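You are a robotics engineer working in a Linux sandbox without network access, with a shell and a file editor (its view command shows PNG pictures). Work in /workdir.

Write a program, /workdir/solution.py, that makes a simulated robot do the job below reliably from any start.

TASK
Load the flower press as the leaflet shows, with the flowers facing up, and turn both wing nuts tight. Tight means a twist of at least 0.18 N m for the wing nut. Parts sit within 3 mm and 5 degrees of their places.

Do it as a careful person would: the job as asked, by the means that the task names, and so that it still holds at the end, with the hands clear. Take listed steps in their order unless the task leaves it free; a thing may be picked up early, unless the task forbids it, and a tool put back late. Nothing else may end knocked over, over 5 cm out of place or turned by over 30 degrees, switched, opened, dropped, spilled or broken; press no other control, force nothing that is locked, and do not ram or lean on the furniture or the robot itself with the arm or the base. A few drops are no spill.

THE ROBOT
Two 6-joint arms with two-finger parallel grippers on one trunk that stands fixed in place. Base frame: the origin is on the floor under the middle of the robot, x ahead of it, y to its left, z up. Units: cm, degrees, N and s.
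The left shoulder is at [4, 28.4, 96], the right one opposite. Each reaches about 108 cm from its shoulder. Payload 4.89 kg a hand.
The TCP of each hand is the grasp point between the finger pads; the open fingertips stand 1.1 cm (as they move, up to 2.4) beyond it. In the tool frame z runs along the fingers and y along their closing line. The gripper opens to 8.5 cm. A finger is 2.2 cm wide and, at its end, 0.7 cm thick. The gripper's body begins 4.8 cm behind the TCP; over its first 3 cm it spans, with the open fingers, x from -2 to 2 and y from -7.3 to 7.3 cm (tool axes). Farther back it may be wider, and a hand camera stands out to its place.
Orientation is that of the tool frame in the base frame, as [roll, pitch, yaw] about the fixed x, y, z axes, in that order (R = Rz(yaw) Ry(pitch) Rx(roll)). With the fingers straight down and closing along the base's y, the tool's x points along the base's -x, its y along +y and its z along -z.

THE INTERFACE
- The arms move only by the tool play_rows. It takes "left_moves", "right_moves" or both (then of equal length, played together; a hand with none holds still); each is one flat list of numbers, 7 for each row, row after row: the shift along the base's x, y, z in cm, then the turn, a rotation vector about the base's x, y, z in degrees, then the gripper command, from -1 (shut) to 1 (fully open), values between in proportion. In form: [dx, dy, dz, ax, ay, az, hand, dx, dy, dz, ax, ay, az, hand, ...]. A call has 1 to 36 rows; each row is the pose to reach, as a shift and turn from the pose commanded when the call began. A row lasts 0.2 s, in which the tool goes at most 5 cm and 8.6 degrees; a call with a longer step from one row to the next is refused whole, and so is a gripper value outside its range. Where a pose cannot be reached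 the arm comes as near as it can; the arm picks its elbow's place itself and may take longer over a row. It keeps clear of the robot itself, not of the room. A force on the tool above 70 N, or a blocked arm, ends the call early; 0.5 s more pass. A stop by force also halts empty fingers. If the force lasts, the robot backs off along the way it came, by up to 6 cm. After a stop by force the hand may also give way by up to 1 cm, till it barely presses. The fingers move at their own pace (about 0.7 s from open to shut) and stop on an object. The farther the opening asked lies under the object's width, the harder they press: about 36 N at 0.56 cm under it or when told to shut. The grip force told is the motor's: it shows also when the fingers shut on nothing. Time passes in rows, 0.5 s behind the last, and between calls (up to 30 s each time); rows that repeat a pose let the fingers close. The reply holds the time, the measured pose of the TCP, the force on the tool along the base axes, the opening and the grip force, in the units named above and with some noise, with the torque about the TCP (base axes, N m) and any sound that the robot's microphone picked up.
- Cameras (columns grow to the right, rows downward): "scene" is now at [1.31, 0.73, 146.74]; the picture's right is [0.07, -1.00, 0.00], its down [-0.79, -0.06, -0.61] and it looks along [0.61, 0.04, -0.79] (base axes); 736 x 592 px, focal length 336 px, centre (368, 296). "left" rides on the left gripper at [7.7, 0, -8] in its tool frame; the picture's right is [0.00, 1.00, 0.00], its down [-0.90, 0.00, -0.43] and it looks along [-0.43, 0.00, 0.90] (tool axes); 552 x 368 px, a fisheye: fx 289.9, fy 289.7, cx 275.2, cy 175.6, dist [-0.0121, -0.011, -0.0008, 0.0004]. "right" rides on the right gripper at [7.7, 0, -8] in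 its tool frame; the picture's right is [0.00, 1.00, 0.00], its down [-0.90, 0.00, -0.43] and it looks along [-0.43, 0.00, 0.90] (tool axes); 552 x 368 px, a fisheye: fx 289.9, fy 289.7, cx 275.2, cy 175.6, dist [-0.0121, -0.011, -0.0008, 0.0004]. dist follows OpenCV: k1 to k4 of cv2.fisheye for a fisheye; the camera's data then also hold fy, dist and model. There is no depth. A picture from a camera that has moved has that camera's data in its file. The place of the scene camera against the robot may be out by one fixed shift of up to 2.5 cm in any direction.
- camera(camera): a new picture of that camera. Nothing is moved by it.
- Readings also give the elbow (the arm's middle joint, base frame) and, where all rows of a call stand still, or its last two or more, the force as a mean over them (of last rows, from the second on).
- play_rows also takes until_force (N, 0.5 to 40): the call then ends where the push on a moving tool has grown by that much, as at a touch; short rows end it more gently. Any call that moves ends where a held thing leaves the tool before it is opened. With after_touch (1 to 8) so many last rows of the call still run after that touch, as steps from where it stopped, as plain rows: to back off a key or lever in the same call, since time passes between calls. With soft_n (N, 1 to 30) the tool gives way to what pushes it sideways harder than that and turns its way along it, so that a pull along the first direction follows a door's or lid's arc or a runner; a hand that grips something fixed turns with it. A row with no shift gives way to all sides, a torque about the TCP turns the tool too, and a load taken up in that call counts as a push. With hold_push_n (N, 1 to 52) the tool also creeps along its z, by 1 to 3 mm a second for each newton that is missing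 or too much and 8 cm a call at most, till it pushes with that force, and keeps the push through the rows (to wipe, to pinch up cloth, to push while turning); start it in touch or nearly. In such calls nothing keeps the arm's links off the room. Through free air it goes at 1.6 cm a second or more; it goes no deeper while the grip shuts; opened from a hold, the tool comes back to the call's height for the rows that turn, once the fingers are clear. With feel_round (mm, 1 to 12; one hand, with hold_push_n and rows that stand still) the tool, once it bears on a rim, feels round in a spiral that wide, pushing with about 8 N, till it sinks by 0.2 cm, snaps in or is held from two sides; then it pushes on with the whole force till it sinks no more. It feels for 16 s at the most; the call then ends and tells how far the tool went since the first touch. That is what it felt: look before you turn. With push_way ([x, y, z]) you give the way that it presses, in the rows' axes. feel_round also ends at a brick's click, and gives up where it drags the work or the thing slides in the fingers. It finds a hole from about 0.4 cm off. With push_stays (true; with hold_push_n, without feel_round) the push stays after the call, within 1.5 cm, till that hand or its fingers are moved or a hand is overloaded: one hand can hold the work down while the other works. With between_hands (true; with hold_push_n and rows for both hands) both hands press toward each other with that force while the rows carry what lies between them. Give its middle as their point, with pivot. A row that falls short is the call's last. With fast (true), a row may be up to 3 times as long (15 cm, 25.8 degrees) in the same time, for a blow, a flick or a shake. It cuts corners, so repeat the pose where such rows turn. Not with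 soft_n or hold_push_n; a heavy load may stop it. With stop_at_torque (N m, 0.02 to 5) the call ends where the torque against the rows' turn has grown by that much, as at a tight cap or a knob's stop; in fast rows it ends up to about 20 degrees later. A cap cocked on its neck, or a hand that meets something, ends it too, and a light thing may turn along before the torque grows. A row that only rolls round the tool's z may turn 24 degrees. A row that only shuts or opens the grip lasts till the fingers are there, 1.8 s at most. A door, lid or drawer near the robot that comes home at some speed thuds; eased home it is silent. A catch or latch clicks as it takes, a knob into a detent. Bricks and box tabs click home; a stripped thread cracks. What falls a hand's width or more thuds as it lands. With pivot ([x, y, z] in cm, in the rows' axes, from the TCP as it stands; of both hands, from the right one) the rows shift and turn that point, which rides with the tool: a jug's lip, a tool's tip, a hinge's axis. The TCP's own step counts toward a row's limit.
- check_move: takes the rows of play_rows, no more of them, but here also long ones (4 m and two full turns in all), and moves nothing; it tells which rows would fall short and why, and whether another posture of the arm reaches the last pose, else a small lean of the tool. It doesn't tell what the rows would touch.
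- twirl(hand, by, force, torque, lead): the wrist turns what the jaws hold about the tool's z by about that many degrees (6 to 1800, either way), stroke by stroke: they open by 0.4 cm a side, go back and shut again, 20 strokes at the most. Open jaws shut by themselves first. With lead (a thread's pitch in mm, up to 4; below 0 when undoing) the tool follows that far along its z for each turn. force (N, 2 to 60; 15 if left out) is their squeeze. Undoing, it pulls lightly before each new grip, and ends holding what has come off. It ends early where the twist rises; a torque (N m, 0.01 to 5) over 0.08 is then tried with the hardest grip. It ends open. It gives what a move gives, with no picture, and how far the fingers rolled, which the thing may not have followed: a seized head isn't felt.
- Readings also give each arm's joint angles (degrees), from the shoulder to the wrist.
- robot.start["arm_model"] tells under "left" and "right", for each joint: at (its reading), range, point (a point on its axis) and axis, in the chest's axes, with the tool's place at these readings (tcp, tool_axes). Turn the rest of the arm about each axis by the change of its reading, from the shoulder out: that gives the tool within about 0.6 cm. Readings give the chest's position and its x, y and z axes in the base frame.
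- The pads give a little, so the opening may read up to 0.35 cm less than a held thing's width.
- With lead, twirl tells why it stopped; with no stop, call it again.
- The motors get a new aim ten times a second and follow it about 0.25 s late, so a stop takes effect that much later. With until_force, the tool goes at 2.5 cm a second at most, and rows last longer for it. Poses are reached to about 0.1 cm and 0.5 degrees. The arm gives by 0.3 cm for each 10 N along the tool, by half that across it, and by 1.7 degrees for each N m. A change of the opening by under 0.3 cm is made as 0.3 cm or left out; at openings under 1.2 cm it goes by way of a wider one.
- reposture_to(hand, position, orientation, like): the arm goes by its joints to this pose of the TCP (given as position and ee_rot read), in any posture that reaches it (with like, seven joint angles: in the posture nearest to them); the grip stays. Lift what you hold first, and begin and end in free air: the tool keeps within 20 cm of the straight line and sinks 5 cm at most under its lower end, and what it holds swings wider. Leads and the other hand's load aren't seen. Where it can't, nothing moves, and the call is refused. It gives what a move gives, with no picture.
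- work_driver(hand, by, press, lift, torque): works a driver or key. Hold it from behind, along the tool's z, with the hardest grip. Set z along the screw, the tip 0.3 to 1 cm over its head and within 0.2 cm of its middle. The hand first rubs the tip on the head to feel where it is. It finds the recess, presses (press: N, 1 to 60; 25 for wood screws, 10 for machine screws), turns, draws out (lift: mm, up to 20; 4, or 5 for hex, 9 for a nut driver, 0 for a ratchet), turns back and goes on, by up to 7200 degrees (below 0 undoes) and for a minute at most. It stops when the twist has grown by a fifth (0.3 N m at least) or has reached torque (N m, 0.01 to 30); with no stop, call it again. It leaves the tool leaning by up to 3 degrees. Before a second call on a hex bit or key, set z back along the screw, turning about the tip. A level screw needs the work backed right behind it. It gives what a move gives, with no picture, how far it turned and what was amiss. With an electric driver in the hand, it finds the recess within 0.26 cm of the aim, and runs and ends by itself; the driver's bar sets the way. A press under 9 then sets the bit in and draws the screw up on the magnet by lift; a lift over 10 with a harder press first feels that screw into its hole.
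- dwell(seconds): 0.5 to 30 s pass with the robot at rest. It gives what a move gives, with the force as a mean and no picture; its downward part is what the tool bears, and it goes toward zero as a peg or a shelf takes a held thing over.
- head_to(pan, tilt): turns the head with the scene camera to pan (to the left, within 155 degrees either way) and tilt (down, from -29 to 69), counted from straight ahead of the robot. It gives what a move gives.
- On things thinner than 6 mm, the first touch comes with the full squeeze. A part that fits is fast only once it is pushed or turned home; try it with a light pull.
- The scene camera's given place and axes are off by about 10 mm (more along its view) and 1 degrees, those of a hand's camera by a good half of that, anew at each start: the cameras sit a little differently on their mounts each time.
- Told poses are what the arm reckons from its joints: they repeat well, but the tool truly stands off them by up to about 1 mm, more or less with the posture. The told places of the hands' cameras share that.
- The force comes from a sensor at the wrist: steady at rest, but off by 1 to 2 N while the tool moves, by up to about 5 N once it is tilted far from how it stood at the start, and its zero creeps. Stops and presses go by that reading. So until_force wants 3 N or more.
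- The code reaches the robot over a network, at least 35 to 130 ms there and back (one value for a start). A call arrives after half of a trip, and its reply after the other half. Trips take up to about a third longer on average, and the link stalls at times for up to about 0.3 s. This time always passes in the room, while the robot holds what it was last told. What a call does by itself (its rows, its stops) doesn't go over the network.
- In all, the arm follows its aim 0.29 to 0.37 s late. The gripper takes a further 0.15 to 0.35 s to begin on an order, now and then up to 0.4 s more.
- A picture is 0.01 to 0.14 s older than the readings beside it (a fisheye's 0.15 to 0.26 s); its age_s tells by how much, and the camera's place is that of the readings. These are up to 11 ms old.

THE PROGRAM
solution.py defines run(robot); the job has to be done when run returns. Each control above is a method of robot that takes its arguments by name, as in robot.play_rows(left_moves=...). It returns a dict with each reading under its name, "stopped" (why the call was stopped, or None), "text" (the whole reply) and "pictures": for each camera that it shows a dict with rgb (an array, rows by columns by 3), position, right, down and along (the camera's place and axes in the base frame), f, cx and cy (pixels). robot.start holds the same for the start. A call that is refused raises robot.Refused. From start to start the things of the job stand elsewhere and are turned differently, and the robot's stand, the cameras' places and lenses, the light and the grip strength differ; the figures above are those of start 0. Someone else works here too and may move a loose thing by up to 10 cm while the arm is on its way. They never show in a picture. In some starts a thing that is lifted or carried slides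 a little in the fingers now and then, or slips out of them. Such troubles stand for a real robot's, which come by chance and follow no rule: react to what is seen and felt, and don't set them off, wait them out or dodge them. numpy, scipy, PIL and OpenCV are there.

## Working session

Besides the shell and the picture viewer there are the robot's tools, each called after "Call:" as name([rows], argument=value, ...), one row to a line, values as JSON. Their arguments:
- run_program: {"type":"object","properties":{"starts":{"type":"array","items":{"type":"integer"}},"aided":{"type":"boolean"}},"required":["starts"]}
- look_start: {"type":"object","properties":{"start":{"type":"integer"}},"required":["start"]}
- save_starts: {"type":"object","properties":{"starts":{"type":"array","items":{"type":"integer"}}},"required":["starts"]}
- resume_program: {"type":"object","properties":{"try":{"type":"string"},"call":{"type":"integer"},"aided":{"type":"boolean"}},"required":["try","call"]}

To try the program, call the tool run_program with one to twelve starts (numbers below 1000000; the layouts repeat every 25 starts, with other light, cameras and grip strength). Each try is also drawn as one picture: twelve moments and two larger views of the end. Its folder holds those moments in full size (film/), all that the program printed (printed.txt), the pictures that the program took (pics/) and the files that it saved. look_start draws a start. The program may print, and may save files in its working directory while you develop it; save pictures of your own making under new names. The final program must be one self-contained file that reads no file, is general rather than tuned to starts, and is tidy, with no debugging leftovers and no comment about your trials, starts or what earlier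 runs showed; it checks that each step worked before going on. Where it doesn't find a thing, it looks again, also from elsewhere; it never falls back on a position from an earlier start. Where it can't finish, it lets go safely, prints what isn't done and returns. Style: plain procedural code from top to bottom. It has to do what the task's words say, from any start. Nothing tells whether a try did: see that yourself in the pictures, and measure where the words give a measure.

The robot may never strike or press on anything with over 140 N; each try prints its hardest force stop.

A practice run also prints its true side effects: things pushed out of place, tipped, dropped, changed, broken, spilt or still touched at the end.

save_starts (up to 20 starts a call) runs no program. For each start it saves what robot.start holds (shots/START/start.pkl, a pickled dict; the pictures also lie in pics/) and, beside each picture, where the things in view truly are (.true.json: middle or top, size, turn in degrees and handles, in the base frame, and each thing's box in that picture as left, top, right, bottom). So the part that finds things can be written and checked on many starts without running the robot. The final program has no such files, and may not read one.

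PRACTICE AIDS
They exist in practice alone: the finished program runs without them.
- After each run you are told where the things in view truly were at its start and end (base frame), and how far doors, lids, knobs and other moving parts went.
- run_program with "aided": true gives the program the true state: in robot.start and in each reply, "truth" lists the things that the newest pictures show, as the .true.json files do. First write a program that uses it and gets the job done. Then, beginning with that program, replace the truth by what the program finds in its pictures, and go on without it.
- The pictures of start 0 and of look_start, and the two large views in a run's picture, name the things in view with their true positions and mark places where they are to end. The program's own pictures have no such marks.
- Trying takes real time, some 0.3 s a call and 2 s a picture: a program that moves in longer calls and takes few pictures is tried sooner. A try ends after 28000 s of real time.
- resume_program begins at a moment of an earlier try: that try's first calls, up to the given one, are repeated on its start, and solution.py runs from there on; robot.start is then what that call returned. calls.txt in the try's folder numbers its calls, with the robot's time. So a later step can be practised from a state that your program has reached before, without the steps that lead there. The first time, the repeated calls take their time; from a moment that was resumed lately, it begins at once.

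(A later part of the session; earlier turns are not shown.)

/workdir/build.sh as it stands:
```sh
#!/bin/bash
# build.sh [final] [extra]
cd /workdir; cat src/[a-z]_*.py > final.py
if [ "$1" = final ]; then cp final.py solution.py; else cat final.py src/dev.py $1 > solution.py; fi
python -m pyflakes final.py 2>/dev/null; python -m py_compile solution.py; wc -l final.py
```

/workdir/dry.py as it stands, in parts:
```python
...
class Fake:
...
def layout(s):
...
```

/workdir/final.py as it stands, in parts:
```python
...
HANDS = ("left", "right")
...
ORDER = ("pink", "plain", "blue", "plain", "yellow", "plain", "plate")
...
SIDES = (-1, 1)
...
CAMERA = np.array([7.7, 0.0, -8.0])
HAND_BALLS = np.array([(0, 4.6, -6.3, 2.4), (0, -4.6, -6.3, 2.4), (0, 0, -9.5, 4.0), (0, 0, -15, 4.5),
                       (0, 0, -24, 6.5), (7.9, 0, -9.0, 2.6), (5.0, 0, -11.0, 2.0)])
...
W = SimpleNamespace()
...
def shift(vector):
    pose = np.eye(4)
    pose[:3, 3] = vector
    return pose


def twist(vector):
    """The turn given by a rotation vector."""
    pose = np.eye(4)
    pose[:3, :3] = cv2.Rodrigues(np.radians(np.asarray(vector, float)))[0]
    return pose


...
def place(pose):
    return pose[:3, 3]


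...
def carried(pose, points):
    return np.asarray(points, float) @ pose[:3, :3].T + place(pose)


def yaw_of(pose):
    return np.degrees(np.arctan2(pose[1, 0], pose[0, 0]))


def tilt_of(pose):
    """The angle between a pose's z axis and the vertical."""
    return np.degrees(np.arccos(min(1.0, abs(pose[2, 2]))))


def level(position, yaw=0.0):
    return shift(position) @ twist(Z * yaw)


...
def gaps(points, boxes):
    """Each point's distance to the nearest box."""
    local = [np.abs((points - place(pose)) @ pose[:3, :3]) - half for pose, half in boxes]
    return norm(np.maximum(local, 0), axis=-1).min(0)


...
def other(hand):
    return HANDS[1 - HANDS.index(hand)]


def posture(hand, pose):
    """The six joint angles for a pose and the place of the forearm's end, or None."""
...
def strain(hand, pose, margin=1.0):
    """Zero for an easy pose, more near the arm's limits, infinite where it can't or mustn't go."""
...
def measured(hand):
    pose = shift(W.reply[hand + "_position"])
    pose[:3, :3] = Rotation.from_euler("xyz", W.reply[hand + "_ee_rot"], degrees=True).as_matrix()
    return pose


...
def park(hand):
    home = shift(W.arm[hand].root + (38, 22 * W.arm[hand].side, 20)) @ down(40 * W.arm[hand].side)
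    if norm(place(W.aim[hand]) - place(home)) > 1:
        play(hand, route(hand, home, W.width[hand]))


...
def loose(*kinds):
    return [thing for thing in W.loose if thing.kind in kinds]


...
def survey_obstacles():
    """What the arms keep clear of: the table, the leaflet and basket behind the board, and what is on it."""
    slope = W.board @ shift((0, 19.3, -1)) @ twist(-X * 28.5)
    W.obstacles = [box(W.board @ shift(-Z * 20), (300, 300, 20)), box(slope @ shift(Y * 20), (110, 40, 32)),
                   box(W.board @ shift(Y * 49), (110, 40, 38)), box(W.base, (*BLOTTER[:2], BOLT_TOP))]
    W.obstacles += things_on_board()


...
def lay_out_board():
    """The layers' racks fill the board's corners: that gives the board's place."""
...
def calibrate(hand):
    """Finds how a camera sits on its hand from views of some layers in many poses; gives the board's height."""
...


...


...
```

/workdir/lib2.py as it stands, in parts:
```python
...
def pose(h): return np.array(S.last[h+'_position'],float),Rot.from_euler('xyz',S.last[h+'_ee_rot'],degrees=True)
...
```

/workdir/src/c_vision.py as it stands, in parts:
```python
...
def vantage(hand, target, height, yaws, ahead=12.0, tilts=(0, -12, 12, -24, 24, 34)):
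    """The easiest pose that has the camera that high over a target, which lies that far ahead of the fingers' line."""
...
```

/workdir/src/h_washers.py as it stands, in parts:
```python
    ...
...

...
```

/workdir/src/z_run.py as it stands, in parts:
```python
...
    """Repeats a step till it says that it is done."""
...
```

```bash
    return sorted(places, key=lambda option: option[0])


def best_place(hand, thing, grip, places, spread):
    """The cheapest of the places that the hand can bring a thing to with a grip."""
    best = np.inf, None
    for cost, pose in places:
        if cost < best[0]:
            there = SimpleNamespace(kind=thing.kind, pose=pose)
            best = cheapest([best, (cost + grip_cost(hand, there, pose @ inv(grip), spread, 5), pose)])
    return best


def empty_racks():
    return [rack @ twist(Z * way) for rack, way in product(W.racks, (0, 180))
            if all(norm(place(rack) - place(card.pose)) > 7.5 for card in loose(*ORDER))]


def set_down(hand, goal=None, retreat=Z * 4):
    """Puts the held thing down at a goal, else a layer on an empty rack and a small part on a free place."""
    thing = W.held
    if goal is None:
        attitudes = [twist(Z * yaw) @ axes(measured(hand) @ thing.grip) for yaw in range(0, 360, 30)]
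        places = [(0, rack) for rack in empty_racks()] if thing.kind in ORDER else free_places(thing.kind, attitudes)
        _, goal = best_place(hand, thing, thing.grip, places, W.spread)
        if goal is None:
            raise Trouble(f"there is no place to put the {thing.kind} down")
    travel(hand, shift(Z * 2) @ goal @ inv(thing.grip))
    settle(hand, shift(Z * 1.2) @ goal @ inv(thing.grip))
    lower_onto(hand, goal, W.top)
    let_go(hand, retreat)


# ---------------------------------------------------------------- aiming at the press

def measure_base(hand, view):
    """Updates the base's pose from a picture; if it has been moved, finds it and says so."""
    pose, share = fit_base(view, W.base)
    moved = share < 0.85 or norm(place(pose) - place(W.base)) > 0.5
    for height in (22, 26, 32, 38)[:4 * (share < 0.85)]:
        view = look_at(hand, place(W.base), height, swing_and_yaw(W.aim[hand])[1] + 3 * height + np.arange(0, 360, 45))
        pose = base_in(view, place(W.base), height - 8)
        if pose is not None:
            break
    if pose is None:
        raise Trouble("the press is not in sight")
    W.base = level((*place(pose)[:2], W.top), yaw_of(pose) + 180 * (pose[:3, 0] @ W.base[:3, 0] < 0))
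    survey_obstacles()
    return moved


def sight_base(hand):
    """Measures the base from close above, across its length so that a held layer leaves its ends in sight."""
    for _ in range(3):
        yaws = sorted(yaw_of(W.base) + np.array([90, -90]), key=lambda yaw: -cosd(yaw - swing_and_yaw(W.aim[hand])[1]))
        view = look_at(hand, place(W.base) + Z * BASE[2], 17, yaws, ahead=8)
        if not measure_base(hand, view):
            return view
    raise Trouble("the press does not stay in its place")


def check_grip(view):
    """Measures where the held thing sits now; it may have slid or swung between the pads."""
    thing = W.held
    pads = Z * (tip(thing.width) - 0.3)
    guesses = [view.tool @ shift(pads + X * slide) @ twist(Y * pitch) @ shift(-pads) @ thing.grip for pitch, slide in
               ((0, 0), (5, 0), (-5, 0), (0, 0.5), (0, -0.5), (11, 0), (-11, 0), (18, 0), (-18, 0))]
    if thing.kind == "nut":
        pose, share = nut_in_hand(view, guesses[0])
    elif thing.kind == "washer":
        pose, share = best_fit([view], guesses, washer_outline, (0.5, 0.05, 0.05, 0.05, 3, 0.01),
                               reaches=(0.3, 0.2, 0.1), needed=16)
    else:
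        pose, share = best_fit([view], guesses, card_outline(thing.kind), (0.5, 0.2, 0.3, 0.1, 4, 1),
                               reaches=(0.4, 0.25, 0.12))
    if share < 0.6:
        raise Trouble(f"the held {thing.kind} can't be made out")
    thing.grip = inv(view.tool) @ pose


def line_up(hand, seat):
    """Brings the held thing to a pose given in the base's frame, after a fresh look at both."""
    check_grip(sight_base(hand))
    over = W.base @ seat @ inv(W.held.grip)
    travel(hand, shift(Z * 1.5) @ over)
    settle(hand, over)


def tries_round(step):
    """Offsets to try one after the other: none, twice, then rings around."""
    return np.vstack([np.zeros((2, 3)), step * ring(4)[[0, 2, 1, 3]], 1.8 * step * ring(8)[1::2]])


E
cat > src/g_layers.py <<'E'
# ---------------------------------------------------------------- the layers

CARD_SPREAD = 7.2


def card_grip(card, yaw, tilt=0.0, lean=0.0, offset=0.0):
    """The tool's pose in a layer's frame for a grip across its width."""
    room = card.pose[2, 3] - W.top - 0.12 - 1.1 * abs(sind(tilt)) - 3.4 * abs(sind(lean))
    depth = max(min(0.75 - size_of(card.kind)[2], room), min(0.0, room))
    return level(-Z * depth, yaw) @ shift(X * (offset - 1.0)) @ down(0, tilt, lean) @ shift(-Z * tip(BLOTTER[1]))


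def plan_direct(card):
    """The best way to carry a layer straight onto the bolts: cost, hand, grip and the way round."""
    best = np.inf, None, None, None
    tilts = (0, -8, 8, -16, 16) if card.pose[2, 3] - W.top > 0.6 else (0,)
    for offset, tilt, hand, yaw in product((0, -2.5, 2.5), tilts, HANDS, (0, 180)):
        grip = card_grip(card, yaw, tilt, 0, offset)
        cost = abs(tilt) / 6 + abs(offset) + 0.3 * (hand != W.worker)
        if cost < best[0]:
            cost += grip_cost(hand, card, card.pose @ grip, CARD_SPREAD)
            for way in (0, 180):
                there = strain_at(hand, W.base @ level(Z * stack_height(), way) @ grip, 9)
                best = cheapest([best, (cost + there + (way != W.way), hand, grip, way)])
    return best


def plan_staging(card):
    """The best way to bring a far layer to an empty rack first: cost, hand, grip and that rack."""
    racks = [(plan_direct(SimpleNamespace(kind=card.kind, pose=rack))[0], rack) for rack in empty_racks()]
    best = np.inf, None, None, None
    for lean, offset, tilt, hand, yaw in product((0, -5, 5), (0, -3, -5, 4, 7), (0, -10, 10, -20, 20, -27), HANDS, (0, 180)):
        grip = card_grip(card, yaw, tilt, lean, offset)
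        cost = 4 + abs(tilt) / 12 + abs(lean) / 3 + abs(offset) / 4
        cost += grip_cost(hand, card, card.pose @ grip, CARD_SPREAD, 4) if cost < best[0] else np.inf
        for onward, rack in racks:
            if cost + onward < best[0]:
                best = cheapest([best, (cost + onward + strain_at(hand, rack @ grip), hand, grip, rack)])
    return best


def note_card(card, pose):
    """Takes over a measured pose, keeping the layer's way round."""
    pose = pose @ twist(Z * 180 * (pose[:3, 0] @ card.pose[:3, 0] < 0))
    card.pose, card.lost = pose if tilt_of(pose) > 2.5 else level(place(pose), yaw_of(pose)), False
    survey_obstacles()


def spot_card(card, view, centre, radius):
    """Looks through a picture for a layer, wherever it may lie; True if it is there."""
    others = [place(one.pose) for one in loose(card.kind) if one is not card]
    for height in (1.4, 0.4, 2.7, 4.0, 5.5):
        for found in cards_in(view, centre * (1, 1, 0) + Z * (W.top + height), radius):
            stacked = W.stack[-1:] == [card.kind] and norm(place(found.pose) - place(W.base) - Z * (stack_height() - 0.4)) < 0.6
            if found.kind == card.kind and not stacked and all(norm(place(found.pose) - at) > 3 for at in others):
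                note_card(card, found.pose)
                return True
    return False


def search_card(card):
    """Looks for a layer that is not where it was, first nearby and then all over the board."""
    for target in [place(card.pose)] * 2 + list(carried(W.board, list(product((0, -24, 24), (-6, 6), [0])))):
        hand = nearer_hand(target)
        with suppress(Trouble):
            if spot_card(card, look_at(hand, target, 30, yaws_from(hand) + 60, FULL_OPEN), target, 22):
                return
    raise Trouble(f"the {card.kind} layer is not in sight")


def sight_card(hand, card, grasp):
    """Measures a layer from close above; True if it lies where it was thought to."""
    before = card.pose
    yaws = swing_and_yaw(grasp)[1] + np.array([0, 30, -30, 180, 90, -90])
    view = look_at(hand, place(card.pose), 19, yaws, FULL_OPEN, ahead=22)
    guesses = [card.pose @ shift(aside) for aside in tries_round(0.7)[1:6]]
    pose, share = best_fit([view], guesses, card_outline(card.kind), (2, 2, 0.5, 0.5, 2, 5))
    if share > 0.85 and kind_of(view, pose, size_of(card.kind)) == card.kind:
        note_card(card, pose)
        return norm(place(card.pose) - place(before)) < 1.5
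    card.lost = not spot_card(card, view, place(card.pose), 12)
    return False


def thread_card(hand, way):
    """Puts the held layer's holes over the bolts and lets it down onto the stack."""
    for aside in tries_round(0.13)[:6]:
        line_up(hand, level(aside + Z * (BOLT_TOP + 0.5), way))
        grip, over = W.held.grip, W.aim[hand]
        if not lift(hand, -1.5, step=0.1, until_force=10):
            check_grip(look(hand))
            if abs(turn_of(inv(grip) @ W.held.grip)[1]) < 2.5:
                W.held.grip = grip
                lower_onto(hand, shift(Z * (stack_height() - BOLT_TOP - 0.5)) @ over @ grip, W.top + stack_height())
                W.spread = 6.8
                let_go(hand, Z * 6)
                return
        move(hand, shift(Z * 3) @ over, step=1.0)
    raise Trouble("the layer's holes miss the bolts")


def confirm_card(hand, card, way):
    """Checks from above that the layer lies flat on the stack, and counts it as loaded."""
    seat = level(Z * stack_height(), way)
    view = look_at(hand, place(W.base @ seat), 19, None, FULL_OPEN, ahead=22)
    W.stack.append(card.kind)
    try:
        if measure_base(hand, view):
            view = look_at(hand, place(W.base @ seat), 19, None, FULL_OPEN, ahead=22)
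        pose, share = fit([view], W.base @ seat, card_outline(card.kind), (1, 1, 0.5, 0.5, 2, 3), (0.25, 0.2, 0.12))
        off = inv(W.base @ seat) @ pose
        if share < 0.6 or norm(place(off)[:2]) > 0.35 or abs(off[2, 3]) > 0.5 or tilt_of(off) > 2.5:
            raise Trouble(f"the {card.kind} layer does not lie on the stack")
    except Trouble:
        W.stack.pop()
        raise
    W.way = way
    forget(card)


def load_layer(kind):
    """One go at bringing a layer of a kind onto the stack; False if it only got nearer."""
    for card in loose(kind):
        if card.lost:
            search_card(card)
    plans = [(*plan_direct(card), card, True) for card in loose(kind)]
    if cheapest(plans)[0] > 4:
        plans += [(*plan_staging(card), card, False) for card in loose(kind)]
    cost, hand, grip, goal, card, direct = cheapest(plans)
    if np.isinf(cost):
        card.lost = True
        raise Trouble(f"the {kind} layer is out of reach")
    if not sight_card(hand, card, card.pose @ grip):
        return False
    take(hand, card, card.pose @ grip, CARD_SPREAD, BLOTTER[1])
    if direct:
        thread_card(hand, goal)
        confirm_card(hand, card, goal)
    else:
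        set_down(hand, goal)
    return direct


E
cat > src/h_washers.py <<'E'
# ---------------------------------------------------------------- the washers

WASHER_SPREAD = 3.2


def note_small(view, centre):
    """Adds the washers and nuts that a picture shows around a point, unless they are known or already fitted."""
    for kind, spots_in, fitted in (("washer", washer_spots, W.washers), ("nut", nut_spots, W.nuts)):
        for spot in spots_in(view, centre * (1, 1, 0) + Z * (W.top + 0.7), 24):
            x, y, _ = carried(inv(W.board), spot)
            taken = [bolt(side, BOLT_TOP) for side in fitted] + [place(one.pose) for one in loose(kind)]
            sight = (spot - place(view.pose)) / norm(spot - place(view.pose))
            if (abs(x) < BOARD[0] / 2 + 8 and -BOARD[1] / 2 - 8 < y < BOARD[1] / 2 + 3
                    and all(norm(np.cross(point - spot, sight)) > 2.5 for point in taken)):
                W.loose.append(SimpleNamespace(kind=kind, pose=shift(spot - Z * size_of(kind)[2] / 2), lost=False))
    survey_obstacles()


def find_small(kind):
    """A loose washer or nut; looks over the board, from more and more sides, till one is in sight."""
    def doubts(thing):
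        return sum(norm((place(thing.pose) - dud)[:2]) < 2 for dud in W.duds)

    targets = [place(thing.pose) for thing in loose(kind) if thing.lost]
    W.loose = [thing for thing in W.loose if not (thing.lost and thing.kind == kind)]
    targets += list(carried(W.board, [(14, -8, 0), (-14, -8, 0), (0, 10, 0), (28, 8, 0), (-28, 8, 0), (28, -12, 0), (-28, -12, 0)]))
    for target in targets:
        if any(doubts(thing) < 2 for thing in loose(kind)):
            break
        hand = nearer_hand(target)
        with suppress(Trouble):
            note_small(look_at(hand, target, 28, yaws_from(hand) + 45, FULL_OPEN), target)
    if not loose(kind):
        raise Trouble(f"no loose {kind} is in sight")
    return min(loose(kind), key=lambda thing: 100 * doubts(thing) + norm(place(thing.pose) - place(W.base)))


def give_up_on(thing):
    """A thing is not at its place: it has to be searched for."""
    W.duds.append(place(thing.pose))
    thing.lost = True
    return False


def sight_washer(hand, washer, yaw):
    """Measures a washer from two sides; False if it is not near its place."""
    views = look_round(hand, place(washer.pose), yaw, (90, 0))
    guesses = [washer.pose]
    centre = pinpoint(views, washer_spots, place(washer.pose))
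    guesses += [] if centre is None else [shift(centre)]
    pose, share = best_fit(views, guesses, washer_outline, (1, 1, 1, 4, 4, 0.01), reaches=(0.4, 0.25, 0.12))
    if share < 0.7:
        return give_up_on(washer)
    washer.pose = pose if tilt_of(pose) > 8 else shift(place(pose))
    survey_obstacles()
    return True


def washer_grip(tilt):
    """The tool's pose in a washer's frame for a grip across it; tilted fingers take it with their lower corner."""
    return down(0, tilt) @ shift((0.6 * np.sign(tilt), 0, (0.15 if tilt == 0 else 0.03) - tip(WASHER[0])))


def plan_washer(washer, side):
    """The best way to bring a washer onto a bolt: cost, hand, the grip's heading and tilt, the heading at the bolt."""
    best = np.inf, None, None, None, None
    seat = W.base @ shift((side * BOLT_X, 0, stack_height()))
    for tilt, hand in product((0, -14, 14, -26, 26), HANDS):
        cost = abs(tilt) / 8 + 0.3 * (hand != W.worker)
        if cost < best[0]:
            here = cheapest((grip_cost(hand, washer, washer.pose @ twist(Z * yaw) @ washer_grip(tilt), WASHER_SPREAD, 4)
                             + wrist_cost(hand, washer.pose @ twist(Z * yaw) @ washer_grip(tilt)), yaw)
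                            for yaw in range(0, 360, 20))
            there = cheapest((strain_at(hand, seat @ twist(Z * yaw) @ washer_grip(tilt)) + abs(cosd(yaw)), yaw)
                             for yaw in range(0, 360, 30))
            best = cheapest([best, (cost + here[0] + there[0], hand, here[1], tilt, there[1])])
    return best


def wrist_cost(hand, pose):
    """Prefers the middle of the wrist's range."""
    found = posture(hand, pose)
    return np.inf if found is None else abs(found[0][5]) / 300


def thread_washer(hand, side, yaw):
    """Lets the held washer down over a bolt."""
    for aside in tries_round(0.16):
        line_up(hand, level(aside + (side * BOLT_X, 0, BOLT_TOP + 0.5), yaw))
        tips = carried(W.aim[hand], fingers(WASHER[0]))[:, 2].min()
        lift(hand, W.top + stack_height() + 0.12 - tips, step=0.1, until_force=7)
        if (measured(hand) @ W.held.grip)[2, 3] < W.top + BOLT_TOP - 0.3:
            let_go(hand)
            return
        lift(hand, 2.5, step=1.0)
    raise Trouble("the washer misses the bolt")


def fit_washer(side):
    """One go at putting a washer on a bolt; False if it has to be tried again."""
    washer = find_small("washer")
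    cost, hand, yaw, _, _ = plan_washer(washer, side)
    if np.isinf(cost):
        hand, yaw = nearer_hand(place(washer.pose)), 0
    if not sight_washer(hand, washer, yaw):
        return False
    if not on_bolt(washer, side):
        cost, hand, yaw, tilt, yaw_there = plan_washer(washer, side)
        if np.isinf(cost):
            raise Trouble("the washer is out of reach")
        washer.pose = washer.pose @ twist(Z * yaw)
        grasp = washer.pose @ washer_grip(tilt)
        take(hand, washer, grasp, WASHER_SPREAD, WASHER[0])
        if 0.5 < washer.pose[2, 3] - W.top < 1.2:
            W.pegs.append(place(washer.pose) * (1, 1, 0) + Z * W.top)
        thread_washer(hand, side, yaw_there)
        washer.pose = shift(bolt(side, stack_height()))
        if not sight_washer(hand, washer, swing_and_yaw(W.aim[hand])[1] - 90) or not on_bolt(washer, side):
            return False
    W.washers.append(side)
    forget(washer)
    return True


def on_bolt(washer, side):
    off = place(washer.pose) - bolt(side, stack_height())
    return norm(off[:2]) < 0.4 and abs(off[2]) < 0.3 and tilt_of(washer.pose) < 8


E
cat > src/i_nuts.py <<'E'
# ---------------------------------------------------------------- the wing nuts

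WING_SPREAD, HUB_SPREAD, CLEAR_OF_WINGS = 2.0, 3.0, 4.8


def sight_nut(hand, nut):
    """Measures how a nut stands or lies from three sides; False if it is not near its place."""
    near = carried(nut.pose, Z * 0.8)
    views = look_round(hand, near, yaw_ahead(hand, near), (-110, 110, 0)[::1 if posture(hand, W.aim[hand])[0][5] < 0 else 1])
    centre = pinpoint(views, nut_spots, near)
    if centre is None:
        return give_up_on(nut)
    pose, share = nut_pose(views, centre)
    if share < 0.6:
        return give_up_on(nut)
    nut.pose = pose
    if abs(underside(nut) - W.top) < 0.3:
        nut.pose = shift(Z * (W.top - underside(nut))) @ pose
    survey_obstacles()
    return True


def yaw_ahead(hand, target):
    return np.degrees(np.arctan2(*(target - W.arm[hand].root)[1::-1]))


def nut_in_hand(view, guess):
    """The held nut's pose and how well it matches; it can only have slid along the pads."""
    windows = nut_windows([view], carried(guess, Z * 0.8))
    slides = [shift(view.tool[:3, 0] * slide) @ guess for slide in np.arange(-0.8, 0.81, 0.04)]
    return max(((pose, nut_overlap(windows, pose)) for pose in slides), key=lambda found: found[1])


def wing_frame(wing):
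    """A frame in the middle of a wing, with x toward its tip and z into its face; the nut's y is up."""
    along, across = np.array([0.447 * wing, 0, 0.894]), np.array([0.894 * wing, 0, -0.447])
    frame = shift(1.7 * along + 0.615 * across)
    frame[:3, :3] = np.array([along, np.cross(-Y, along), -Y]).T
    return frame


def over_floor(grasp, floor):
    """The grasp drawn back along the fingers as far as keeps their tips off the floor, and how far that is."""
    lowest = min(carried(grasp, fingers(width))[:, 2].min() for width in (WING_WIDTH, WING_SPREAD))
    back = max(0.0, (floor + 0.06 - lowest) / -grasp[2, 2])
    return grasp @ shift(-Z * back), back


def plan_standing(nut):
    """The best way to take a lying nut by a wing's edges and set it on its hub: cost, hand, grasp and goal."""
    best = np.inf, None, None, None
    places = free_places("nut", [twist(Z * yaw) @ twist(X * 22) for yaw in range(0, 360, 30)], but=nut)
    for slant, hand, wing in product((20, 25, 15), HANDS, SIDES):
        corner = nut.pose @ wing_frame(wing) @ shift((-0.6, 0, 0.25))
        grasp, back = over_floor(corner @ twist(-Y * slant) @ shift((1.1, 0, -tip(WING_WIDTH))), underside(nut))
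        cost = abs(slant - 20) / 5 + 3 * back + (hand != W.worker)
        if back < 0.5 and cost < best[0]:
            cost += grip_cost(hand, nut, grasp, WING_SPREAD)
        if back < 0.5 and cost < best[0]:
            there, goal = best_place(hand, nut, inv(grasp) @ nut.pose, places, WING_SPREAD)
            best = cheapest([best, (cost + there, hand, grasp, goal)])
    return best


def plan_shifting(nut):
    """The best way to take a nut from above, to bring it to a freer place: cost, hand, grasp, opening, width."""
    plans = []
    for hand, wing, yaw, tilt in product(HANDS, SIDES, (0, 180), (0, -12, 12)):
        if tilt_of(nut.pose) < 15:
            grasp, spread, width = hub_grasp(nut, yaw + 22.5 * wing, tilt), HUB_SPREAD, HUB_FLATS
        else:
            middle = nut.pose @ wing_frame(wing)
            grasp = level(place(middle), yaw_of(middle)) @ shift((0.6, 0, -0.45)) @ down(yaw, tilt) @ shift(-Z * tip(WING_WIDTH))
            grasp, spread, width = over_floor(grasp, underside(nut))[0], WING_SPREAD, WING_WIDTH
            grasp = grasp if middle[2, 3] > carried(grasp, Z * tip(WING_WIDTH))[2] else None
        if grasp is not None:
            cost = abs(tilt) / 6 + (hand != W.worker) + max(0, 1 + underside(nut) - carried(nut.pose, (1.3 * wing, 0, 1.2))[2])
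            plans.append((cost + grip_cost(hand, nut, grasp, spread, 4), hand, grasp, spread, width))
    return cheapest(plans + [(np.inf,) + (None,) * 4])


def hub_grasp(nut, yaw, tilt=0.0):
    """The tool's pose for a grip from above on two flats of a standing nut's hub."""
    return nut.pose @ shift(Z * (0.28 + abs(sind(tilt)))) @ down(yaw, tilt) @ shift(-Z * tip(HUB_FLATS))


def plan_turning(hand, side):
    """The easiest half turn, and a little more, for a hand over a bolt: cost and the heading at its end."""
    poses = [shift(bolt(side, BOLT_TOP + 2.6)) @ down(yaw) for yaw in range(0, 360, 10)]
    costs = np.array([strain_at(hand, pose) + wrist_cost(hand, pose) for pose in poses] * 2)
    wrists = [np.nan if posture(hand, pose) is None else posture(hand, pose)[0][5] for pose in poses] * 2
    return cheapest((costs[low:low + 21].max() if np.abs(np.diff(wrists[low:low + 21])).max() < 90 else np.inf, 10 * low)
                    for low in range(36))


def plan_threading(nut, side):
    """The best way to bring a standing nut to a bolt: cost, hand and the grasp's heading against the wings."""
    plans = []
    for hand in HANDS:
        there = plan_turning(hand, side)[0] + (hand != W.worker)
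        plans += [(there + grip_cost(hand, nut, hub_grasp(nut, yaw), HUB_SPREAD) + wrist_cost(hand, hub_grasp(nut, yaw)),
                   hand, yaw) for yaw in (-22.5, 22.5, 157.5, 202.5)]
    return cheapest(plans)


def turn_about(hand, axis, angle, lead=0.0, **options):
    """Turns the hand about a vertical axis, sinking by the lead for each clockwise turn."""
    steps = np.linspace(0, angle, int(abs(angle) / (24 if "fast" in options else 8)) + 2)[1:]
    return play(hand, [shift(Z * lead * step / 360) @ about(axis, step) @ W.aim[hand] for step in steps], **options)


def upward_force(hand):
    play(hand, [W.aim[hand]], rest=2)
    return W.reply[hand + "_force"][2]


def ease_off(hand):
    """Lets the arm stand where it is without pushing or pulling."""
    move(hand, shift(Z * (measured(hand)[2, 3] - W.aim[hand][2, 3])) @ W.aim[hand])


def thread_nut(hand, side, yaw):
    """Sets the held nut on a bolt and turns it till a light pull shows that the thread has caught."""
    low = plan_turning(hand, side)[1]
    for aside in tries_round(0.2):
        line_up(hand, level(aside + (side * BOLT_X, 0, BOLT_TOP + 0.5), low + 185 - yaw - yaw_of(W.base)))
        free = upward_force(hand)
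        if lift(hand, -1.1, step=0.1, until_force=4):
            axis = place(measured(hand) @ W.held.grip)
            turn_about(hand, axis, -185, hold_push_n=5)
            ease_off(hand)
            lift(hand, 0.35, step=0.1)
            if upward_force(hand) < free - 1.8:
                lift(hand, -0.35, step=0.1)
                wings = yaw_of(measured(hand) @ W.held.grip) - yaw_of(W.base)
                W.nuts[side] = SimpleNamespace(hand=hand, wings=wings, turned=185.0)
                W.base = shift((axis - bolt(side, 0)) * (0.5, 0.5, 0)) @ W.base
                W.held, W.spread = None, CLEAR_OF_WINGS
                let_go(hand, Z * 2)
                survey_obstacles()
                return
        lift(hand, 2.5, step=1.0)
    raise Trouble("the nut's thread does not catch")


def start_nut(side):
    """One go at getting a nut onto a bolt's thread; False if it only got nearer."""
    nut = find_small("nut")
    hand = getattr(nut, "hand", None) or nearer_hand(place(nut.pose))
    if not sight_nut(hand, nut):
        return False
    standing = tilt_of(nut.pose) < 15
    plan = plan_threading(nut, side) if standing else plan_standing(nut)
    shifting = plan[0] > 9
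    plan = cheapest([plan, plan_shifting(nut)]) if shifting else plan
    if np.isinf(plan[0]):
        give_up_on(nut)
        raise Trouble("the nut is out of reach")
    nut.hand = plan[1]
    if nut.hand != hand:
        return False
    if len(plan) == 5:
        take(hand, nut, *plan[2:])
        set_down(hand)
    elif not standing:
        grasp, goal = plan[2:]
        take(hand, nut, grasp, WING_SPREAD, WING_WIDTH, approach=-grasp[:3, 2])
        set_down(hand, goal, retreat=Z * 0.7 - 2.5 * (goal @ inv(nut.grip))[:3, 2])
        nut.pose = shift(place(goal) * (1, 1, 0) + Z * W.top)
    else:
        take(hand, nut, hub_grasp(nut, plan[2]), HUB_SPREAD, HUB_FLATS)
        thread_nut(hand, side, plan[2])
        return True
    return False


def pinch_wings(side, low):
    """Grips a fitted nut by the faces of its wings, as far back as the turning range allows; gives the room to turn."""
    nut = W.nuts[side]
    room = 15 + (yaw_of(W.base) + nut.wings - low - 15) % 180
    hub = max(BOLT_TOP - 0.1 - PITCH * nut.turned / 360, stack_height() + WASHER[2]) + HUB_HEIGHT
    pose = shift(bolt(side, hub + 0.2 + tip(WING_THICK))) @ down(low + room)
    if norm(place(pose) - place(W.aim[nut.hand])) > 3:
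        travel(nut.hand, shift(Z * 3) @ pose, CLEAR_OF_WINGS)
        settle(nut.hand, shift(Z * 2) @ pose)
    else:
        turn_about(nut.hand, place(W.aim[nut.hand]), (low + room - swing_and_yaw(W.aim[nut.hand])[1] + 60) % 360 - 60, fast=True)
    if move(nut.hand, pose, step=0.4, until_force=6):
        raise Trouble("the fingers met something at the nut")
    free = W.reply[nut.hand + "_ft_torque"][2]
    set_opening(nut.hand, 0.0)
    if not holding(nut.hand, WING_THICK + 0.2, 0.35):
        raise Trouble("the fingers did not get hold of the wings")
    return room, free


def turn_nut(side, angle, **options):
    """Turns a pinched nut clockwise and keeps count; True if its twist ended that early."""
    nut = W.nuts[side]
    before = swing_and_yaw(measured(nut.hand))[1]
    try:
        return turn_about(nut.hand, place(W.aim[nut.hand]), -angle, PITCH, **options)
    finally:
        turned = (before - swing_and_yaw(measured(nut.hand))[1] + 60) % 360 - 60
        nut.wings, nut.turned = nut.wings - turned, nut.turned + turned


def run_down(side):
    """Turns a nut down its thread, half a turn at a time, till it bears on its washer."""
    hand = W.nuts[side].hand
    low = plan_turning(hand, side)[1]
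    for _ in range(18):
        room, _ = pinch_wings(side, low)
        stopped = turn_nut(side, room, stop_at_torque=0.1)
        set_opening(hand, CLEAR_OF_WINGS)
        if stopped:
            lift(hand, 4)
            return True
    raise Trouble("the nut does not come down on its washer")


def tighten(side):
    """Turns a nut in small steps, pressing the press down so that it can't turn along, till the twist is reached."""
    hand = W.nuts[side].hand
    sight_base(hand)
    low = plan_turning(hand, side)[1]
    for _ in range(6):
        room, free = pinch_wings(side, low)
        play(hand, [W.aim[hand]], rest=6, hold_push_n=20)
        twists = []
        while room > 0 and max(twists, default=0) < TIGHT and opening(hand) < 0.85:
            step = 5 if twists[-1:] > [0.12] or not twists else 8
            turn_nut(side, step, rest=4, hold_push_n=20)
            twists.append(W.reply[hand + "_ft_torque"][2] - free)
            room -= step
        ease_off(hand)
        set_opening(hand, CLEAR_OF_WINGS)
        if max(twists, default=0) > TIGHT * (0.75 if room > 0 else 1):
            lift(hand, 4)
            return True
    raise Trouble("the nut does not get tight")


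E
cat > src/z_run.py <<'E'
# ---------------------------------------------------------------- the job

def begin(robot):
    W.robot, W.reply = robot, robot.start
    W.arm = {hand: learn_arm(hand) for hand in HANDS}
    W.aim = {hand: measured(hand) for hand in HANDS}
    W.width = {hand: FULL_OPEN for hand in HANDS}
    W.mount = {hand: np.zeros(6) for hand in HANDS}
    W.worker, W.held, W.spread = "right", None, FULL_OPEN
    W.top, W.base, W.loose, W.racks, W.pegs = 75.0, None, [], [], []
    W.stack, W.way, W.washers, W.nuts = [], 0, [], {}
    W.missed, W.duds = [], []
    W.obstacles = [box(np.eye(4), (400, 400, W.top + 26))]


def recover():
    """After a step has gone wrong: puts down what is still held and takes the hand clear."""
    hand, thing = W.worker, W.held
    if thing is not None and holding(hand, thing.width):
        with suppress(Trouble):
            lift(hand, 4)
        with suppress(Trouble):
            set_down(hand)
    if W.held is not None:
        thing.lost = True
        thing.grip = inv(measured(hand)) @ level(place(measured(hand)) * (1, 1, 0) + Z * W.top, yaw_of(measured(hand) @ thing.grip))
    with suppress(Trouble):
        ease_off(hand)
        let_go(hand)


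def persist(step, argument, goes=14):
    """Repeats a step till it says that it is done."""
    reason = "it got no further"
    for _ in range(goes):
        try:
            if step(argument):
                return
        except Trouble as trouble:
            reason = str(trouble)
            print("Trying again:", reason)
            recover()
    raise Trouble(reason)


def run(robot):
    begin(robot)
    steps = [(f"loading layer {count} ({kind})", load_layer, kind) for count, kind in enumerate(ORDER, 1)]
    steps += [("fitting a washer", fit_washer, side) for side in SIDES]
    for side in SIDES:
        steps += [("starting a nut", start_nut, side), ("running a nut down", run_down, side)]
    steps += [("tightening a nut", tighten, side) for side in (1, -1, 1)]
    try:
        survey()
        while steps:
            persist(*steps[0][1:])
            steps.pop(0)
    except Trouble as trouble:
        print(f"Stopped: {trouble}. Not done: {', '.join(name for name, _, _ in steps)}.")
    for hand in HANDS:
        with suppress(Trouble):
            park(hand)
E
python - <<'E'
s=open('/workdir/src/dev.py').read()
i=s.index("wrap('find_kit'")
s=s[:i]+'''def tn(k): return {'plate': 'press plate', 'nut': 'wing nut'}.get(k, k)
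wrap('survey', lambda r: f"{[(c.kind, _r(place(c.pose)[:2], 1)) for c in W.loose]} base {_pose(W.base)}")
wrap('calibrate', lambda r, h: f"{h} top {r:.2f} mount {_r(W.mount[h])}")
wrap('sight_card', lambda r, h, c, g: f"{h} {c.kind} {r} {_pose(c.pose)} {near(tn(c.kind), place(c.pose))}")
wrap('search_card', lambda r, c: f"{c.kind} {_pose(c.pose)}")
wrap('fit_base', lambda r, v, p, *a: None if a else f"{_pose(r[0])} q{r[1]:.2f} {near('press base', place(p))}")
_cg = check_grip
def check_grip(v):
    g = W.held.grip; _cg(v); r = W.held.grip
    log('check_grip', f"{W.held.kind} d{_r(place(r) - place(g))} {_r(turn_of(r @ inv(g)), 1)} world {_pose(v.tool @ r)} {near(tn(W.held.kind), place(v.tool))}")
wrap('take', lambda r, h, t, *a, **k: f"{h} {t.kind} w{opening(h)} f{W.reply[h + '_gripper_force']} tilt {tilt_of(W.aim[h]):.0f} q{_r(W.reply[h + '_joint angles'], 0)}")
wrap('find_small', lambda r, k: f"{[(c.kind, _r(place(c.pose), 1)) for c in W.loose]}")
wrap('sight_washer', lambda r, h, c, y: f"{h} {r} {_pose(c.pose)} {near('washer', place(c.pose))}")
wrap('nut_pose', lambda r, v, c: f"{_pose(r[0])} mid{_r(carried(r[0], Z * .94))} roll {np.degrees(np.arcsin(r[0][2, 0])):.0f} q{r[1]:.2f} {near('wing nut', c)}")
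wrap('nut_in_hand', lambda r, *a: f"q{r[1]:.2f}")
wrap('plan_standing', lambda r, n: f"{r[0]:.1f} {r[1]}" + ('' if r[3] is None else f" goal {_pose(r[3])}"))
wrap('plan_shifting', lambda r, n: f"{r[0]:.1f} {r[1]}")
wrap('plan_threading', lambda r, n, s: f"{r}")
wrap('upward_force', lambda r, h: f"{r} z{measured(h)[2, 3]:.2f} nut {_pose(measured(h) @ W.held.grip)}")
wrap('thread_washer', lambda r, h, *a: f"done {near('washer', place(measured(h)))}")
wrap('turn_nut', lambda r, s, a, **k: f"{s} {r} turned {W.nuts[s].turned:.0f} T{W.reply[W.worker + '_ft_torque'][2]} w{opening(W.worker)} {_r(place(measured(W.worker)))}" + (f" {near('wing nut', bolt(s, 6))} {near('press base', bolt(s, 6))}" if D.truth else ''))
wrap('pinch_wings', lambda r, s, l: None if 'tighten' not in D.ctx else f"room {r[0]:.0f} free {r[1]}")
for _n in ('sight_base', 'thread_card', 'confirm_card', 'measure_base', 'sight_nut', 'thread_nut', 'set_down'): wrap(_n)
wrap('recover', lambda r: 'recovered')
for _n in ('load_layer', 'fit_washer', 'start_nut', 'run_down', 'tighten'): wrap(_n, lambda r, k: f"{k} -> {r} at {W.reply.get('clock')}")
_persist = persist
def persist(step, argument, **k):
    pickle.dump(state(), open(f'w{D.calls:04d}_{step.__name__}.pkl', 'wb'))
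    _persist(step, argument, **k)
_run = run
def run(robot):
    t0 = time.time()
    try: _run(Spy(robot))
    finally:
        log('real time', round(time.time() - t0), 'cpu', round(time.process_time()))
'''
open('/workdir/src/dev.py','w').write(s)
E
./build.sh
```

```text
1694 final.py
```

```bash
cd /workdir; cat > t_dry.py <<'E'
exec(open('dry.py').read())
import traceback
class Ref(Exception): pass
Fake.Refused=Ref
def look(hand): return SimpleNamespace(hand=hand,tool=measured(hand),pose=measured(hand)@shift(CAMERA),covers=[])
def fit(views,pose,*a,**k): return pose,1.0
def fit_base(view,pose,*a): return pose,1.0
def kind_of(v,pose,size): return min(W.loose,key=lambda c:norm(place(c.pose)-place(pose))).kind
def holding(*a): return True
def check_grip(v): pass
def pinpoint(views,f,near): return near
def nut_pose(views,c):
    n=min(loose('nut'),key=lambda n:norm(place(n.pose)-c)); return n.pose,1.0
_lift=lift
def lift(hand,h,**o):
    _lift(hand,h,**o); return o.get('until_force')==4
UF=[0]
def upward_force(h): UF[0]-=4; return UF[0]
_tn=turn_nut
def turn_nut(side,a,**o):
    _tn(side,a,**o); W.reply[W.worker+'_ft_torque']=[0,0,0.5]; return W.nuts[side].turned>700
_pw=pinch_wings
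def pinch_wings(*a): return _pw(*a)[0],0
def cards_seen(hand,views,c): O.append(f'cal{hand[0]}{len(views)}'); return [(v,0,0) for v in views]
def adjust(h,s): return W.loose
_take=take
def take(hand,thing,grasp,*a,**k):
    O.append(f"{thing.kind[:3]}:{hand[0]}"+(f"t{tilt_of(grasp):.0f}" if tilt_of(grasp)>1 else '')+(('W' if a[1]<1.1 else 'H') if thing.kind=='nut' else '')); _take(hand,thing,grasp,*a,**k)
def recover(): raise
for s in map(int,sys.argv[1:]):
    th,B,cards,base=layout(s); O=[]; t0=time.time(); rng=np.random.default_rng(s)
    for c in cards: c.lost=False
    W.loose=cards; W.base=base; lay_out_board()
    try:
        for h in HANDS: calibrate(h)
        O=O[::3]
        for k in ORDER: persist(load_layer,k)
        for x in (22.5,30.5): W.loose.append(SimpleNamespace(kind='washer',pose=shift(carried(B,(x,-12,.8))),lost=False))
        for t in th:
            if t['name']=='wing nut':
                if t['tilt']<45: p=level((*t['centre'][:2],75),t['yaw'])
                else:
                    p=level((*t['centre'][:2],75.72),t['yaw'])@twist(X*90)@twist(Z*rng.choice([-19,19,0]))@shift(-Z*.94)
                W.loose.append(SimpleNamespace(kind='nut',pose=p,lost=False))
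        assert len(loose('nut'))==2
        survey_obstacles()
        for side in SIDES: persist(fit_washer,side)
        for side in SIDES: persist(start_nut,side); persist(run_down,side); O.append('/%.1f'%plan_turning(W.nuts[side].hand,side)[0])
        for side in SIDES: persist(tighten,side)
        for h in HANDS: park(h)
    except Exception as e: O.append('FAIL '+repr(e)+' '+' < '.join(f.name for f in traceback.extract_tb(e.__traceback__)[::-1][:7]))
    print(s,' '.join(O),f'rows {W.robot.rows} calls {W.robot.calls} {time.time()-t0:.0f}s',flush=True)
E
export OMP_NUM_THREADS=1; timeout 500 python t_dry.py 18 0
```

```text
18 call8 calr8 pin:r pla:r blu:r pla:r yel:r pla:r pla:r was:rt14 was:rt14 nut:rt18W nut:rt20W nut:rH /0.3 nut:rt12H nut:rH /0.3 rows 2587 calls 302 3s
0 call8 calr8 pin:l pla:l blu:r pla:l yel:l pla:lt16 pla:r was:r was:r nut:rH /0.3 nut:rH /0.3 rows 2278 calls 263 2s
```

```bash
cd /workdir; python - <<'E'
s=open('src/h_washers.py').read()
s=s.replace("key=lambda thing: 100 * doubts(thing) + norm(place(thing.pose) - place(W.base)))","key=lambda thing: 100 * doubts(thing) + norm(place(thing.pose) - place(W.aim[W.worker])))")
s=s.replace("cost = abs(tilt) / 8 + 0.3 * (hand != W.worker)","cost = abs(tilt) / 5 + 0.3 * (hand != W.worker)")
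open('src/h_washers.py','w').write(s)
E
./build.sh; export OMP_NUM_THREADS=1; timeout 550 python t_dry.py $(seq 0 24)
```

```text
1694 final.py
0 call8 calr8 pin:l pla:l blu:r pla:l yel:l pla:lt16 pla:r was:r was:r nut:rH /0.3 nut:rH /0.3 rows 2277 calls 263 2s
1 call8 calr8 pin:l pla:l blu:r pla:l yel:l pla:lt16 pla:r was:l was:r nut:rt20W nut:lH /0.3 nut:lt20W nut:lH /0.3 rows 2713 calls 292 2s
Trying again: the right camera can't get round it
2 call8 calr8 pin:l pla:l blu:r pla:l yel:l pla:lt20 pla:l pla:r was:lt14 FAIL Trouble("the right camera can't get round it") look_round < sight_washer < fit_washer < persist < persist < <module> rows 1540 calls 157 1s
3 call8 calr8 pin:r pla:r blu:r pla:r yel:r pla:rt16 pla:r was:r was:r nut:rt20W nut:rH /0.3 nut:rt20W nut:rH /0.3 rows 2456 calls 280 2s
4 call8 calr8 pin:l pla:l blu:r pla:l yel:l pla:lt16 pla:r was:r was:r nut:rt20W nut:rH /0.3 nut:rt20W nut:rH /0.3 rows 2777 calls 293 2s
5 call8 calr8 pin:l pla:l blu:l pla:lt8 yel:l pla:l pla:l was:l was:l nut:lt20W nut:lH /0.3 nut:lt20W nut:lH /0.3 rows 2606 calls 301 2s
6 call8 calr8 pin:l pla:l blu:rt8 pla:l yel:l pla:lt20 pla:l pla:r was:rt14 was:r nut:rW nut:rt20W nut:lH /0.3 nut:lt20W nut:lH /0.3 rows 3197 calls 344 3s
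7 call8 calr8 pin:l pla:l blu:r pla:l yel:l pla:lt16 pla:r was:l was:r nut:rt20W nut:rH /1.2 nut:rt20W nut:rH /0.3 rows 2751 calls 294 2s
8 call8 calr8 pin:l pla:l blu:r pla:l yel:l pla:lt20 pla:l pla:r was:r was:r nut:rt20W nut:rH /0.3 nut:rt20W nut:rH /0.3 rows 2631 calls 295 2s
9 call8 calr8 pin:r pla:r blu:r pla:r yel:r pla:r pla:r was:r was:r nut:rt20W nut:rH /0.3 nut:rt20W nut:rH /0.3 rows 2399 calls 287 2s
10 call8 calr8 pin:r pla:r blu:rt8 pla:r yel:r pla:rt27 pla:r pla:r was:r was:r nut:rW nut:lt15W nut:lH /0.3 nut:lt12W nut:lW nut:lW nut:lW nut:lW nut:lW nut:lW nut:lW nut:lW nut:lW nut:lW nut:lW nut:lW nut:lW FAIL Trouble('it got no further') persist < <module> rows 4092 calls 458 5s
Trying again: the nut is out of reach
11 call8 calr6 pin:l pla:l blu:lt8 pla:l yel:l pla:lt16 pla:l was:l was:l FAIL Trouble('the nut is out of reach') start_nut < persist < persist < <module> rows 1434 calls 155 1s
12 call8 calr8 pin:l pla:l blu:r pla:l yel:l pla:lt16 pla:r was:r was:r nut:rt20W nut:rH /0.3 nut:rt20W nut:rH /0.6 rows 2487 calls 284 2s
13 call8 calr8 pin:l pla:l blu:r pla:l yel:l pla:lt20 pla:l pla:r was:r was:r nut:rt20W nut:rH /0.3 nut:rt20W nut:rH /0.3 rows 2692 calls 298 2s
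14 call8 calr8 pin:r pla:r blu:r pla:r yel:r pla:r pla:r was:r was:r nut:rt20W nut:rH /0.3 nut:rt20W nut:rH /0.3 rows 2663 calls 302 2s
15 call8 calr8 pin:l pla:l blu:r pla:l yel:l pla:lt16 pla:r was:r was:r nut:rt20W nut:rH /0.3 nut:rt20W nut:lH /0.3 rows 2834 calls 303 2s
16 call8 calr8 pin:r pla:r blu:r pla:r yel:r pla:r pla:r was:r was:r nut:rW nut:rt18W nut:rH /0.3 nut:rt18W nut:rH /0.3 rows 2611 calls 311 2s
17 call8 calr8 pin:r pla:r blu:r pla:r yel:r pla:r pla:r was:rt14 was:r nut:rH /0.7 nut:rt20W nut:rt12H nut:rH /0.3 rows 2441 calls 281 2s
Trying again: the right arm has no way there
18 call8 calr8 pin:r pla:r blu:r pla:r yel:r pla:r pla:r was:rt14 was:r nut:rt20W nut:rt12H nut:rH /0.3 nut:rt20W FAIL Trouble('the right arm has no way there') route < travel < take < take < start_nut < persist < persist rows 1988 calls 222 2s
19 call8 calr8 pin:r pla:r blu:r pla:r yel:r pla:r pla:r was:r was:rt14 nut:rt20W nut:rH /0.3 nut:rt20W nut:rH /0.4 rows 2575 calls 301 2s
20 call8 calr8 pin:l pla:l blu:r pla:l yel:l pla:lt16 pla:r was:r was:r nut:rW nut:rt15W nut:rH /0.3 nut:rH /0.3 rows 2520 calls 283 2s
21 call8 calr8 pin:l pla:l blu:r pla:l yel:l pla:lt20 pla:l pla:r was:r was:r nut:rt15W nut:rH /0.3 nut:rt20W nut:rH /0.3 rows 2614 calls 300 2s
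22 call8 calr8 pin:r pla:r blu:rt8 pla:r yel:r pla:rt27 pla:r pla:r was:r was:r nut:rW nut:rt20W nut:rH /0.7 nut:rt20W nut:rH /0.3 rows 3050 calls 324 2s
23 call0 call0 call0 call0 FAIL Trouble('the left camera could not be calibrated') calibrate < <module> rows 0 calls 0 2s
24 call8 calr8 pin:l pla:l blu:rt8 pla:l yel:l pla:lt20 pla:l pla:r was:r was:r nut:rt20W nut:rH /0.3 nut:rt20W nut:rH /0.3 rows 2713 calls 299 2s
```

```bash
cd /workdir; sed 's/^for s in map(int,sys.argv\[1:\]):/def go(s):\n    global O,B,th/' t_dry.py > t_dry2.py; cat > t_a.py <<'E'
exec(open('t_dry2.py').read())
def why(hand,pose):
    f=posture(hand,pose)
    if f is None: return 'unreachable'
    a,fe=f; balls=np.vstack([carried(pose,HAND_BALLS[:,:3]),fe]); room=gaps(balls,W.obstacles)-np.append(HAND_BALLS[:,3],7.0)
    return a.round(0).tolist(),'room',room.min().round(1),int(room.argmin()),'apart',norm((balls-W.arm[other(hand)].root)[:,:2],axis=1).min().round(0),round(strain(hand,pose),1)
bf=lambda p: carried(inv(W.board),place(p)).round(1)
go(23); print([why(h,W.aim[h]) for h in HANDS],[place(W.aim[h]) for h in HANDS],_ if 0 else place(W.board),yaw_of(W.board))
go(2); w=loose('washer')[0]; print(place(w.pose),place(W.board),yaw_of(W.board))
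for h in HANDS: print(h,[why(h,w.pose@twist(Z*y)@washer_grip(0)) for y in (0,180)], vantage(h,place(w.pose),14,np.arange(0,360,30),27)[0])
print(plan_washer(w,1))
go(11); print(place(W.board),yaw_of(W.board),bf(W.base),yaw_of(inv(W.board)@W.base),[(bf(n.pose),place(n.pose).round(1), carried(inv(W.base),place(n.pose)).round(1), (inv(W.base)@n.pose)[:3,2].round(1)) for n in loose('nut')])
go(10); print(place(W.board),yaw_of(W.board),bf(W.base),yaw_of(inv(W.board)@W.base),[(bf(n.pose),place(n.pose).round(1),plan_standing(n)[:2],plan_shifting(n)[:2]) for n in loose('nut')])
go(18); n=loose('nut')[0]; print(bf(n.pose),place(n.pose),plan_threading(n,1),why('right',W.aim['right']),[why('right',hub_grasp(n,y)) for y in (-22.5,157.5)])
E
OMP_NUM_THREADS=1 python t_a.py 2>&1 | cut -c1-600
```

```text
23 call0 call0 call0 call0 FAIL Trouble('the left camera could not be calibrated') calibrate < go rows 0 calls 0 2s
[([29.0, 22.0, 74.0, 96.0, 90.0, 29.0], 'room', np.float64(23.3), 2, 'apart', np.float64(58.0), 0.0), ([-46.0, -35.0, 121.0, 86.0, 90.0, -46.0], 'room', np.float64(38.1), 0, 'apart', np.float64(87.0), inf)] [array([ 56.07,  -1.46, 107.19]), array([ 32.65, -50.28, 109.18])] [ 54.1 -33.   75. ] -90.0
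Trying again: the right camera can't get round it
2 call8 calr8 pin:l pla:l blu:r pla:l yel:l pla:lt20 pla:l pla:r was:lt14 FAIL Trouble("the right camera can't get round it") look_round < sight_washer < fit_washer < persist < persist < go rows 1542 calls 157 1s
[ 81.64228355 -29.3145707   75.8       ] [68.63151878  0.80817818 75.        ] -45.0
left ['unreachable', 'unreachable'] 3.5
right [([-1.0, 50.0, 73.0, 123.0, 90.0, -1.0], 'room', np.float64(6.6), 0, 'apart', np.float64(97.0), 0.0), ([-1.0, 50.0, 73.0, 123.0, 90.0, 179.0], 'room', np.float64(6.6), 0, 'apart', np.float64(97.0), inf)] 0.0
(np.float64(0.30182474602044), 'right', 0, 0, 90)
Trying again: the nut is out of reach
11 call8 calr6 pin:l pla:l blu:lt8 pla:l yel:l pla:lt16 pla:l was:l was:l FAIL Trouble('the nut is out of reach') start_nut < persist < persist < go rows 1434 calls 155 1s
[68.63151878 22.00817818 75.        ] -45.0 [0.1 4.9 0. ] 5.81353709964777e-16 [(array([ 1.2, -6. ,  0.7]), array([65.3, 16.9, 75.7]), array([  1.2, -10.8,   0.7]), array([ 0.5, -0.9,  0. ])), (array([ 1. , -2.3,  0.7]), array([67.7, 19.7, 75.7]), array([ 1. , -7.1,  0.7]), array([ 1., -0.,  0.]))]
10 call8 calr8 pin:r pla:r blu:rt8 pla:r yel:r pla:rt27 pla:r pla:r was:r was:r nut:rW nut:lt15W nut:lH /0.3 nut:lt12W nut:lW nut:lW nut:lW nut:lW nut:lW nut:lW nut:lW nut:lW nut:lW nut:lW nut:lW nut:lW nut:lW FAIL Trouble('it got no further') persist < go rows 4092 calls 458 4s
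[72.23151878 -2.69182182 75.        ] -45.0 [-0.   4.8  0. ] 5.81353709964777e-16 [(array([ 0. , -9. ,  0.8]), array([65.9, -9.1, 75.8]), (inf, None), (np.float64(0.24999999999904787), 'left'))]
Trying again: the right arm has no way there
18 call8 calr8 pin:r pla:r blu:r pla:r yel:r pla:r pla:r was:rt14 was:r nut:rt20W nut:rt12H nut:rH /0.3 nut:rt20W FAIL Trouble('the right arm has no way there') route < travel < take < take < start_nut < persist < persist rows 1988 calls 222 2s
[-5.2 -4.   0.7] [ 40.05869673 -32.77002926  75.71839528] (inf, 'left', -22.5) ([-8.0, 2.0, 144.0, 146.0, 90.0, -22.0], 'room', np.float64(5.5), 1, 'apart', np.float64(78.0), np.float64(0.8)) [([-33.0, 51.0, 108.0, 69.0, 61.0, -86.0], 'room', np.float64(-5.8), 4, 'apart', np.float64(91.0), inf), ([-33.0, 51.0, 108.0, 69.0, 61.0, 94.0], 'room', np.float64(-5.8), 4, 'apart', np.float64(91.0), inf)]
```

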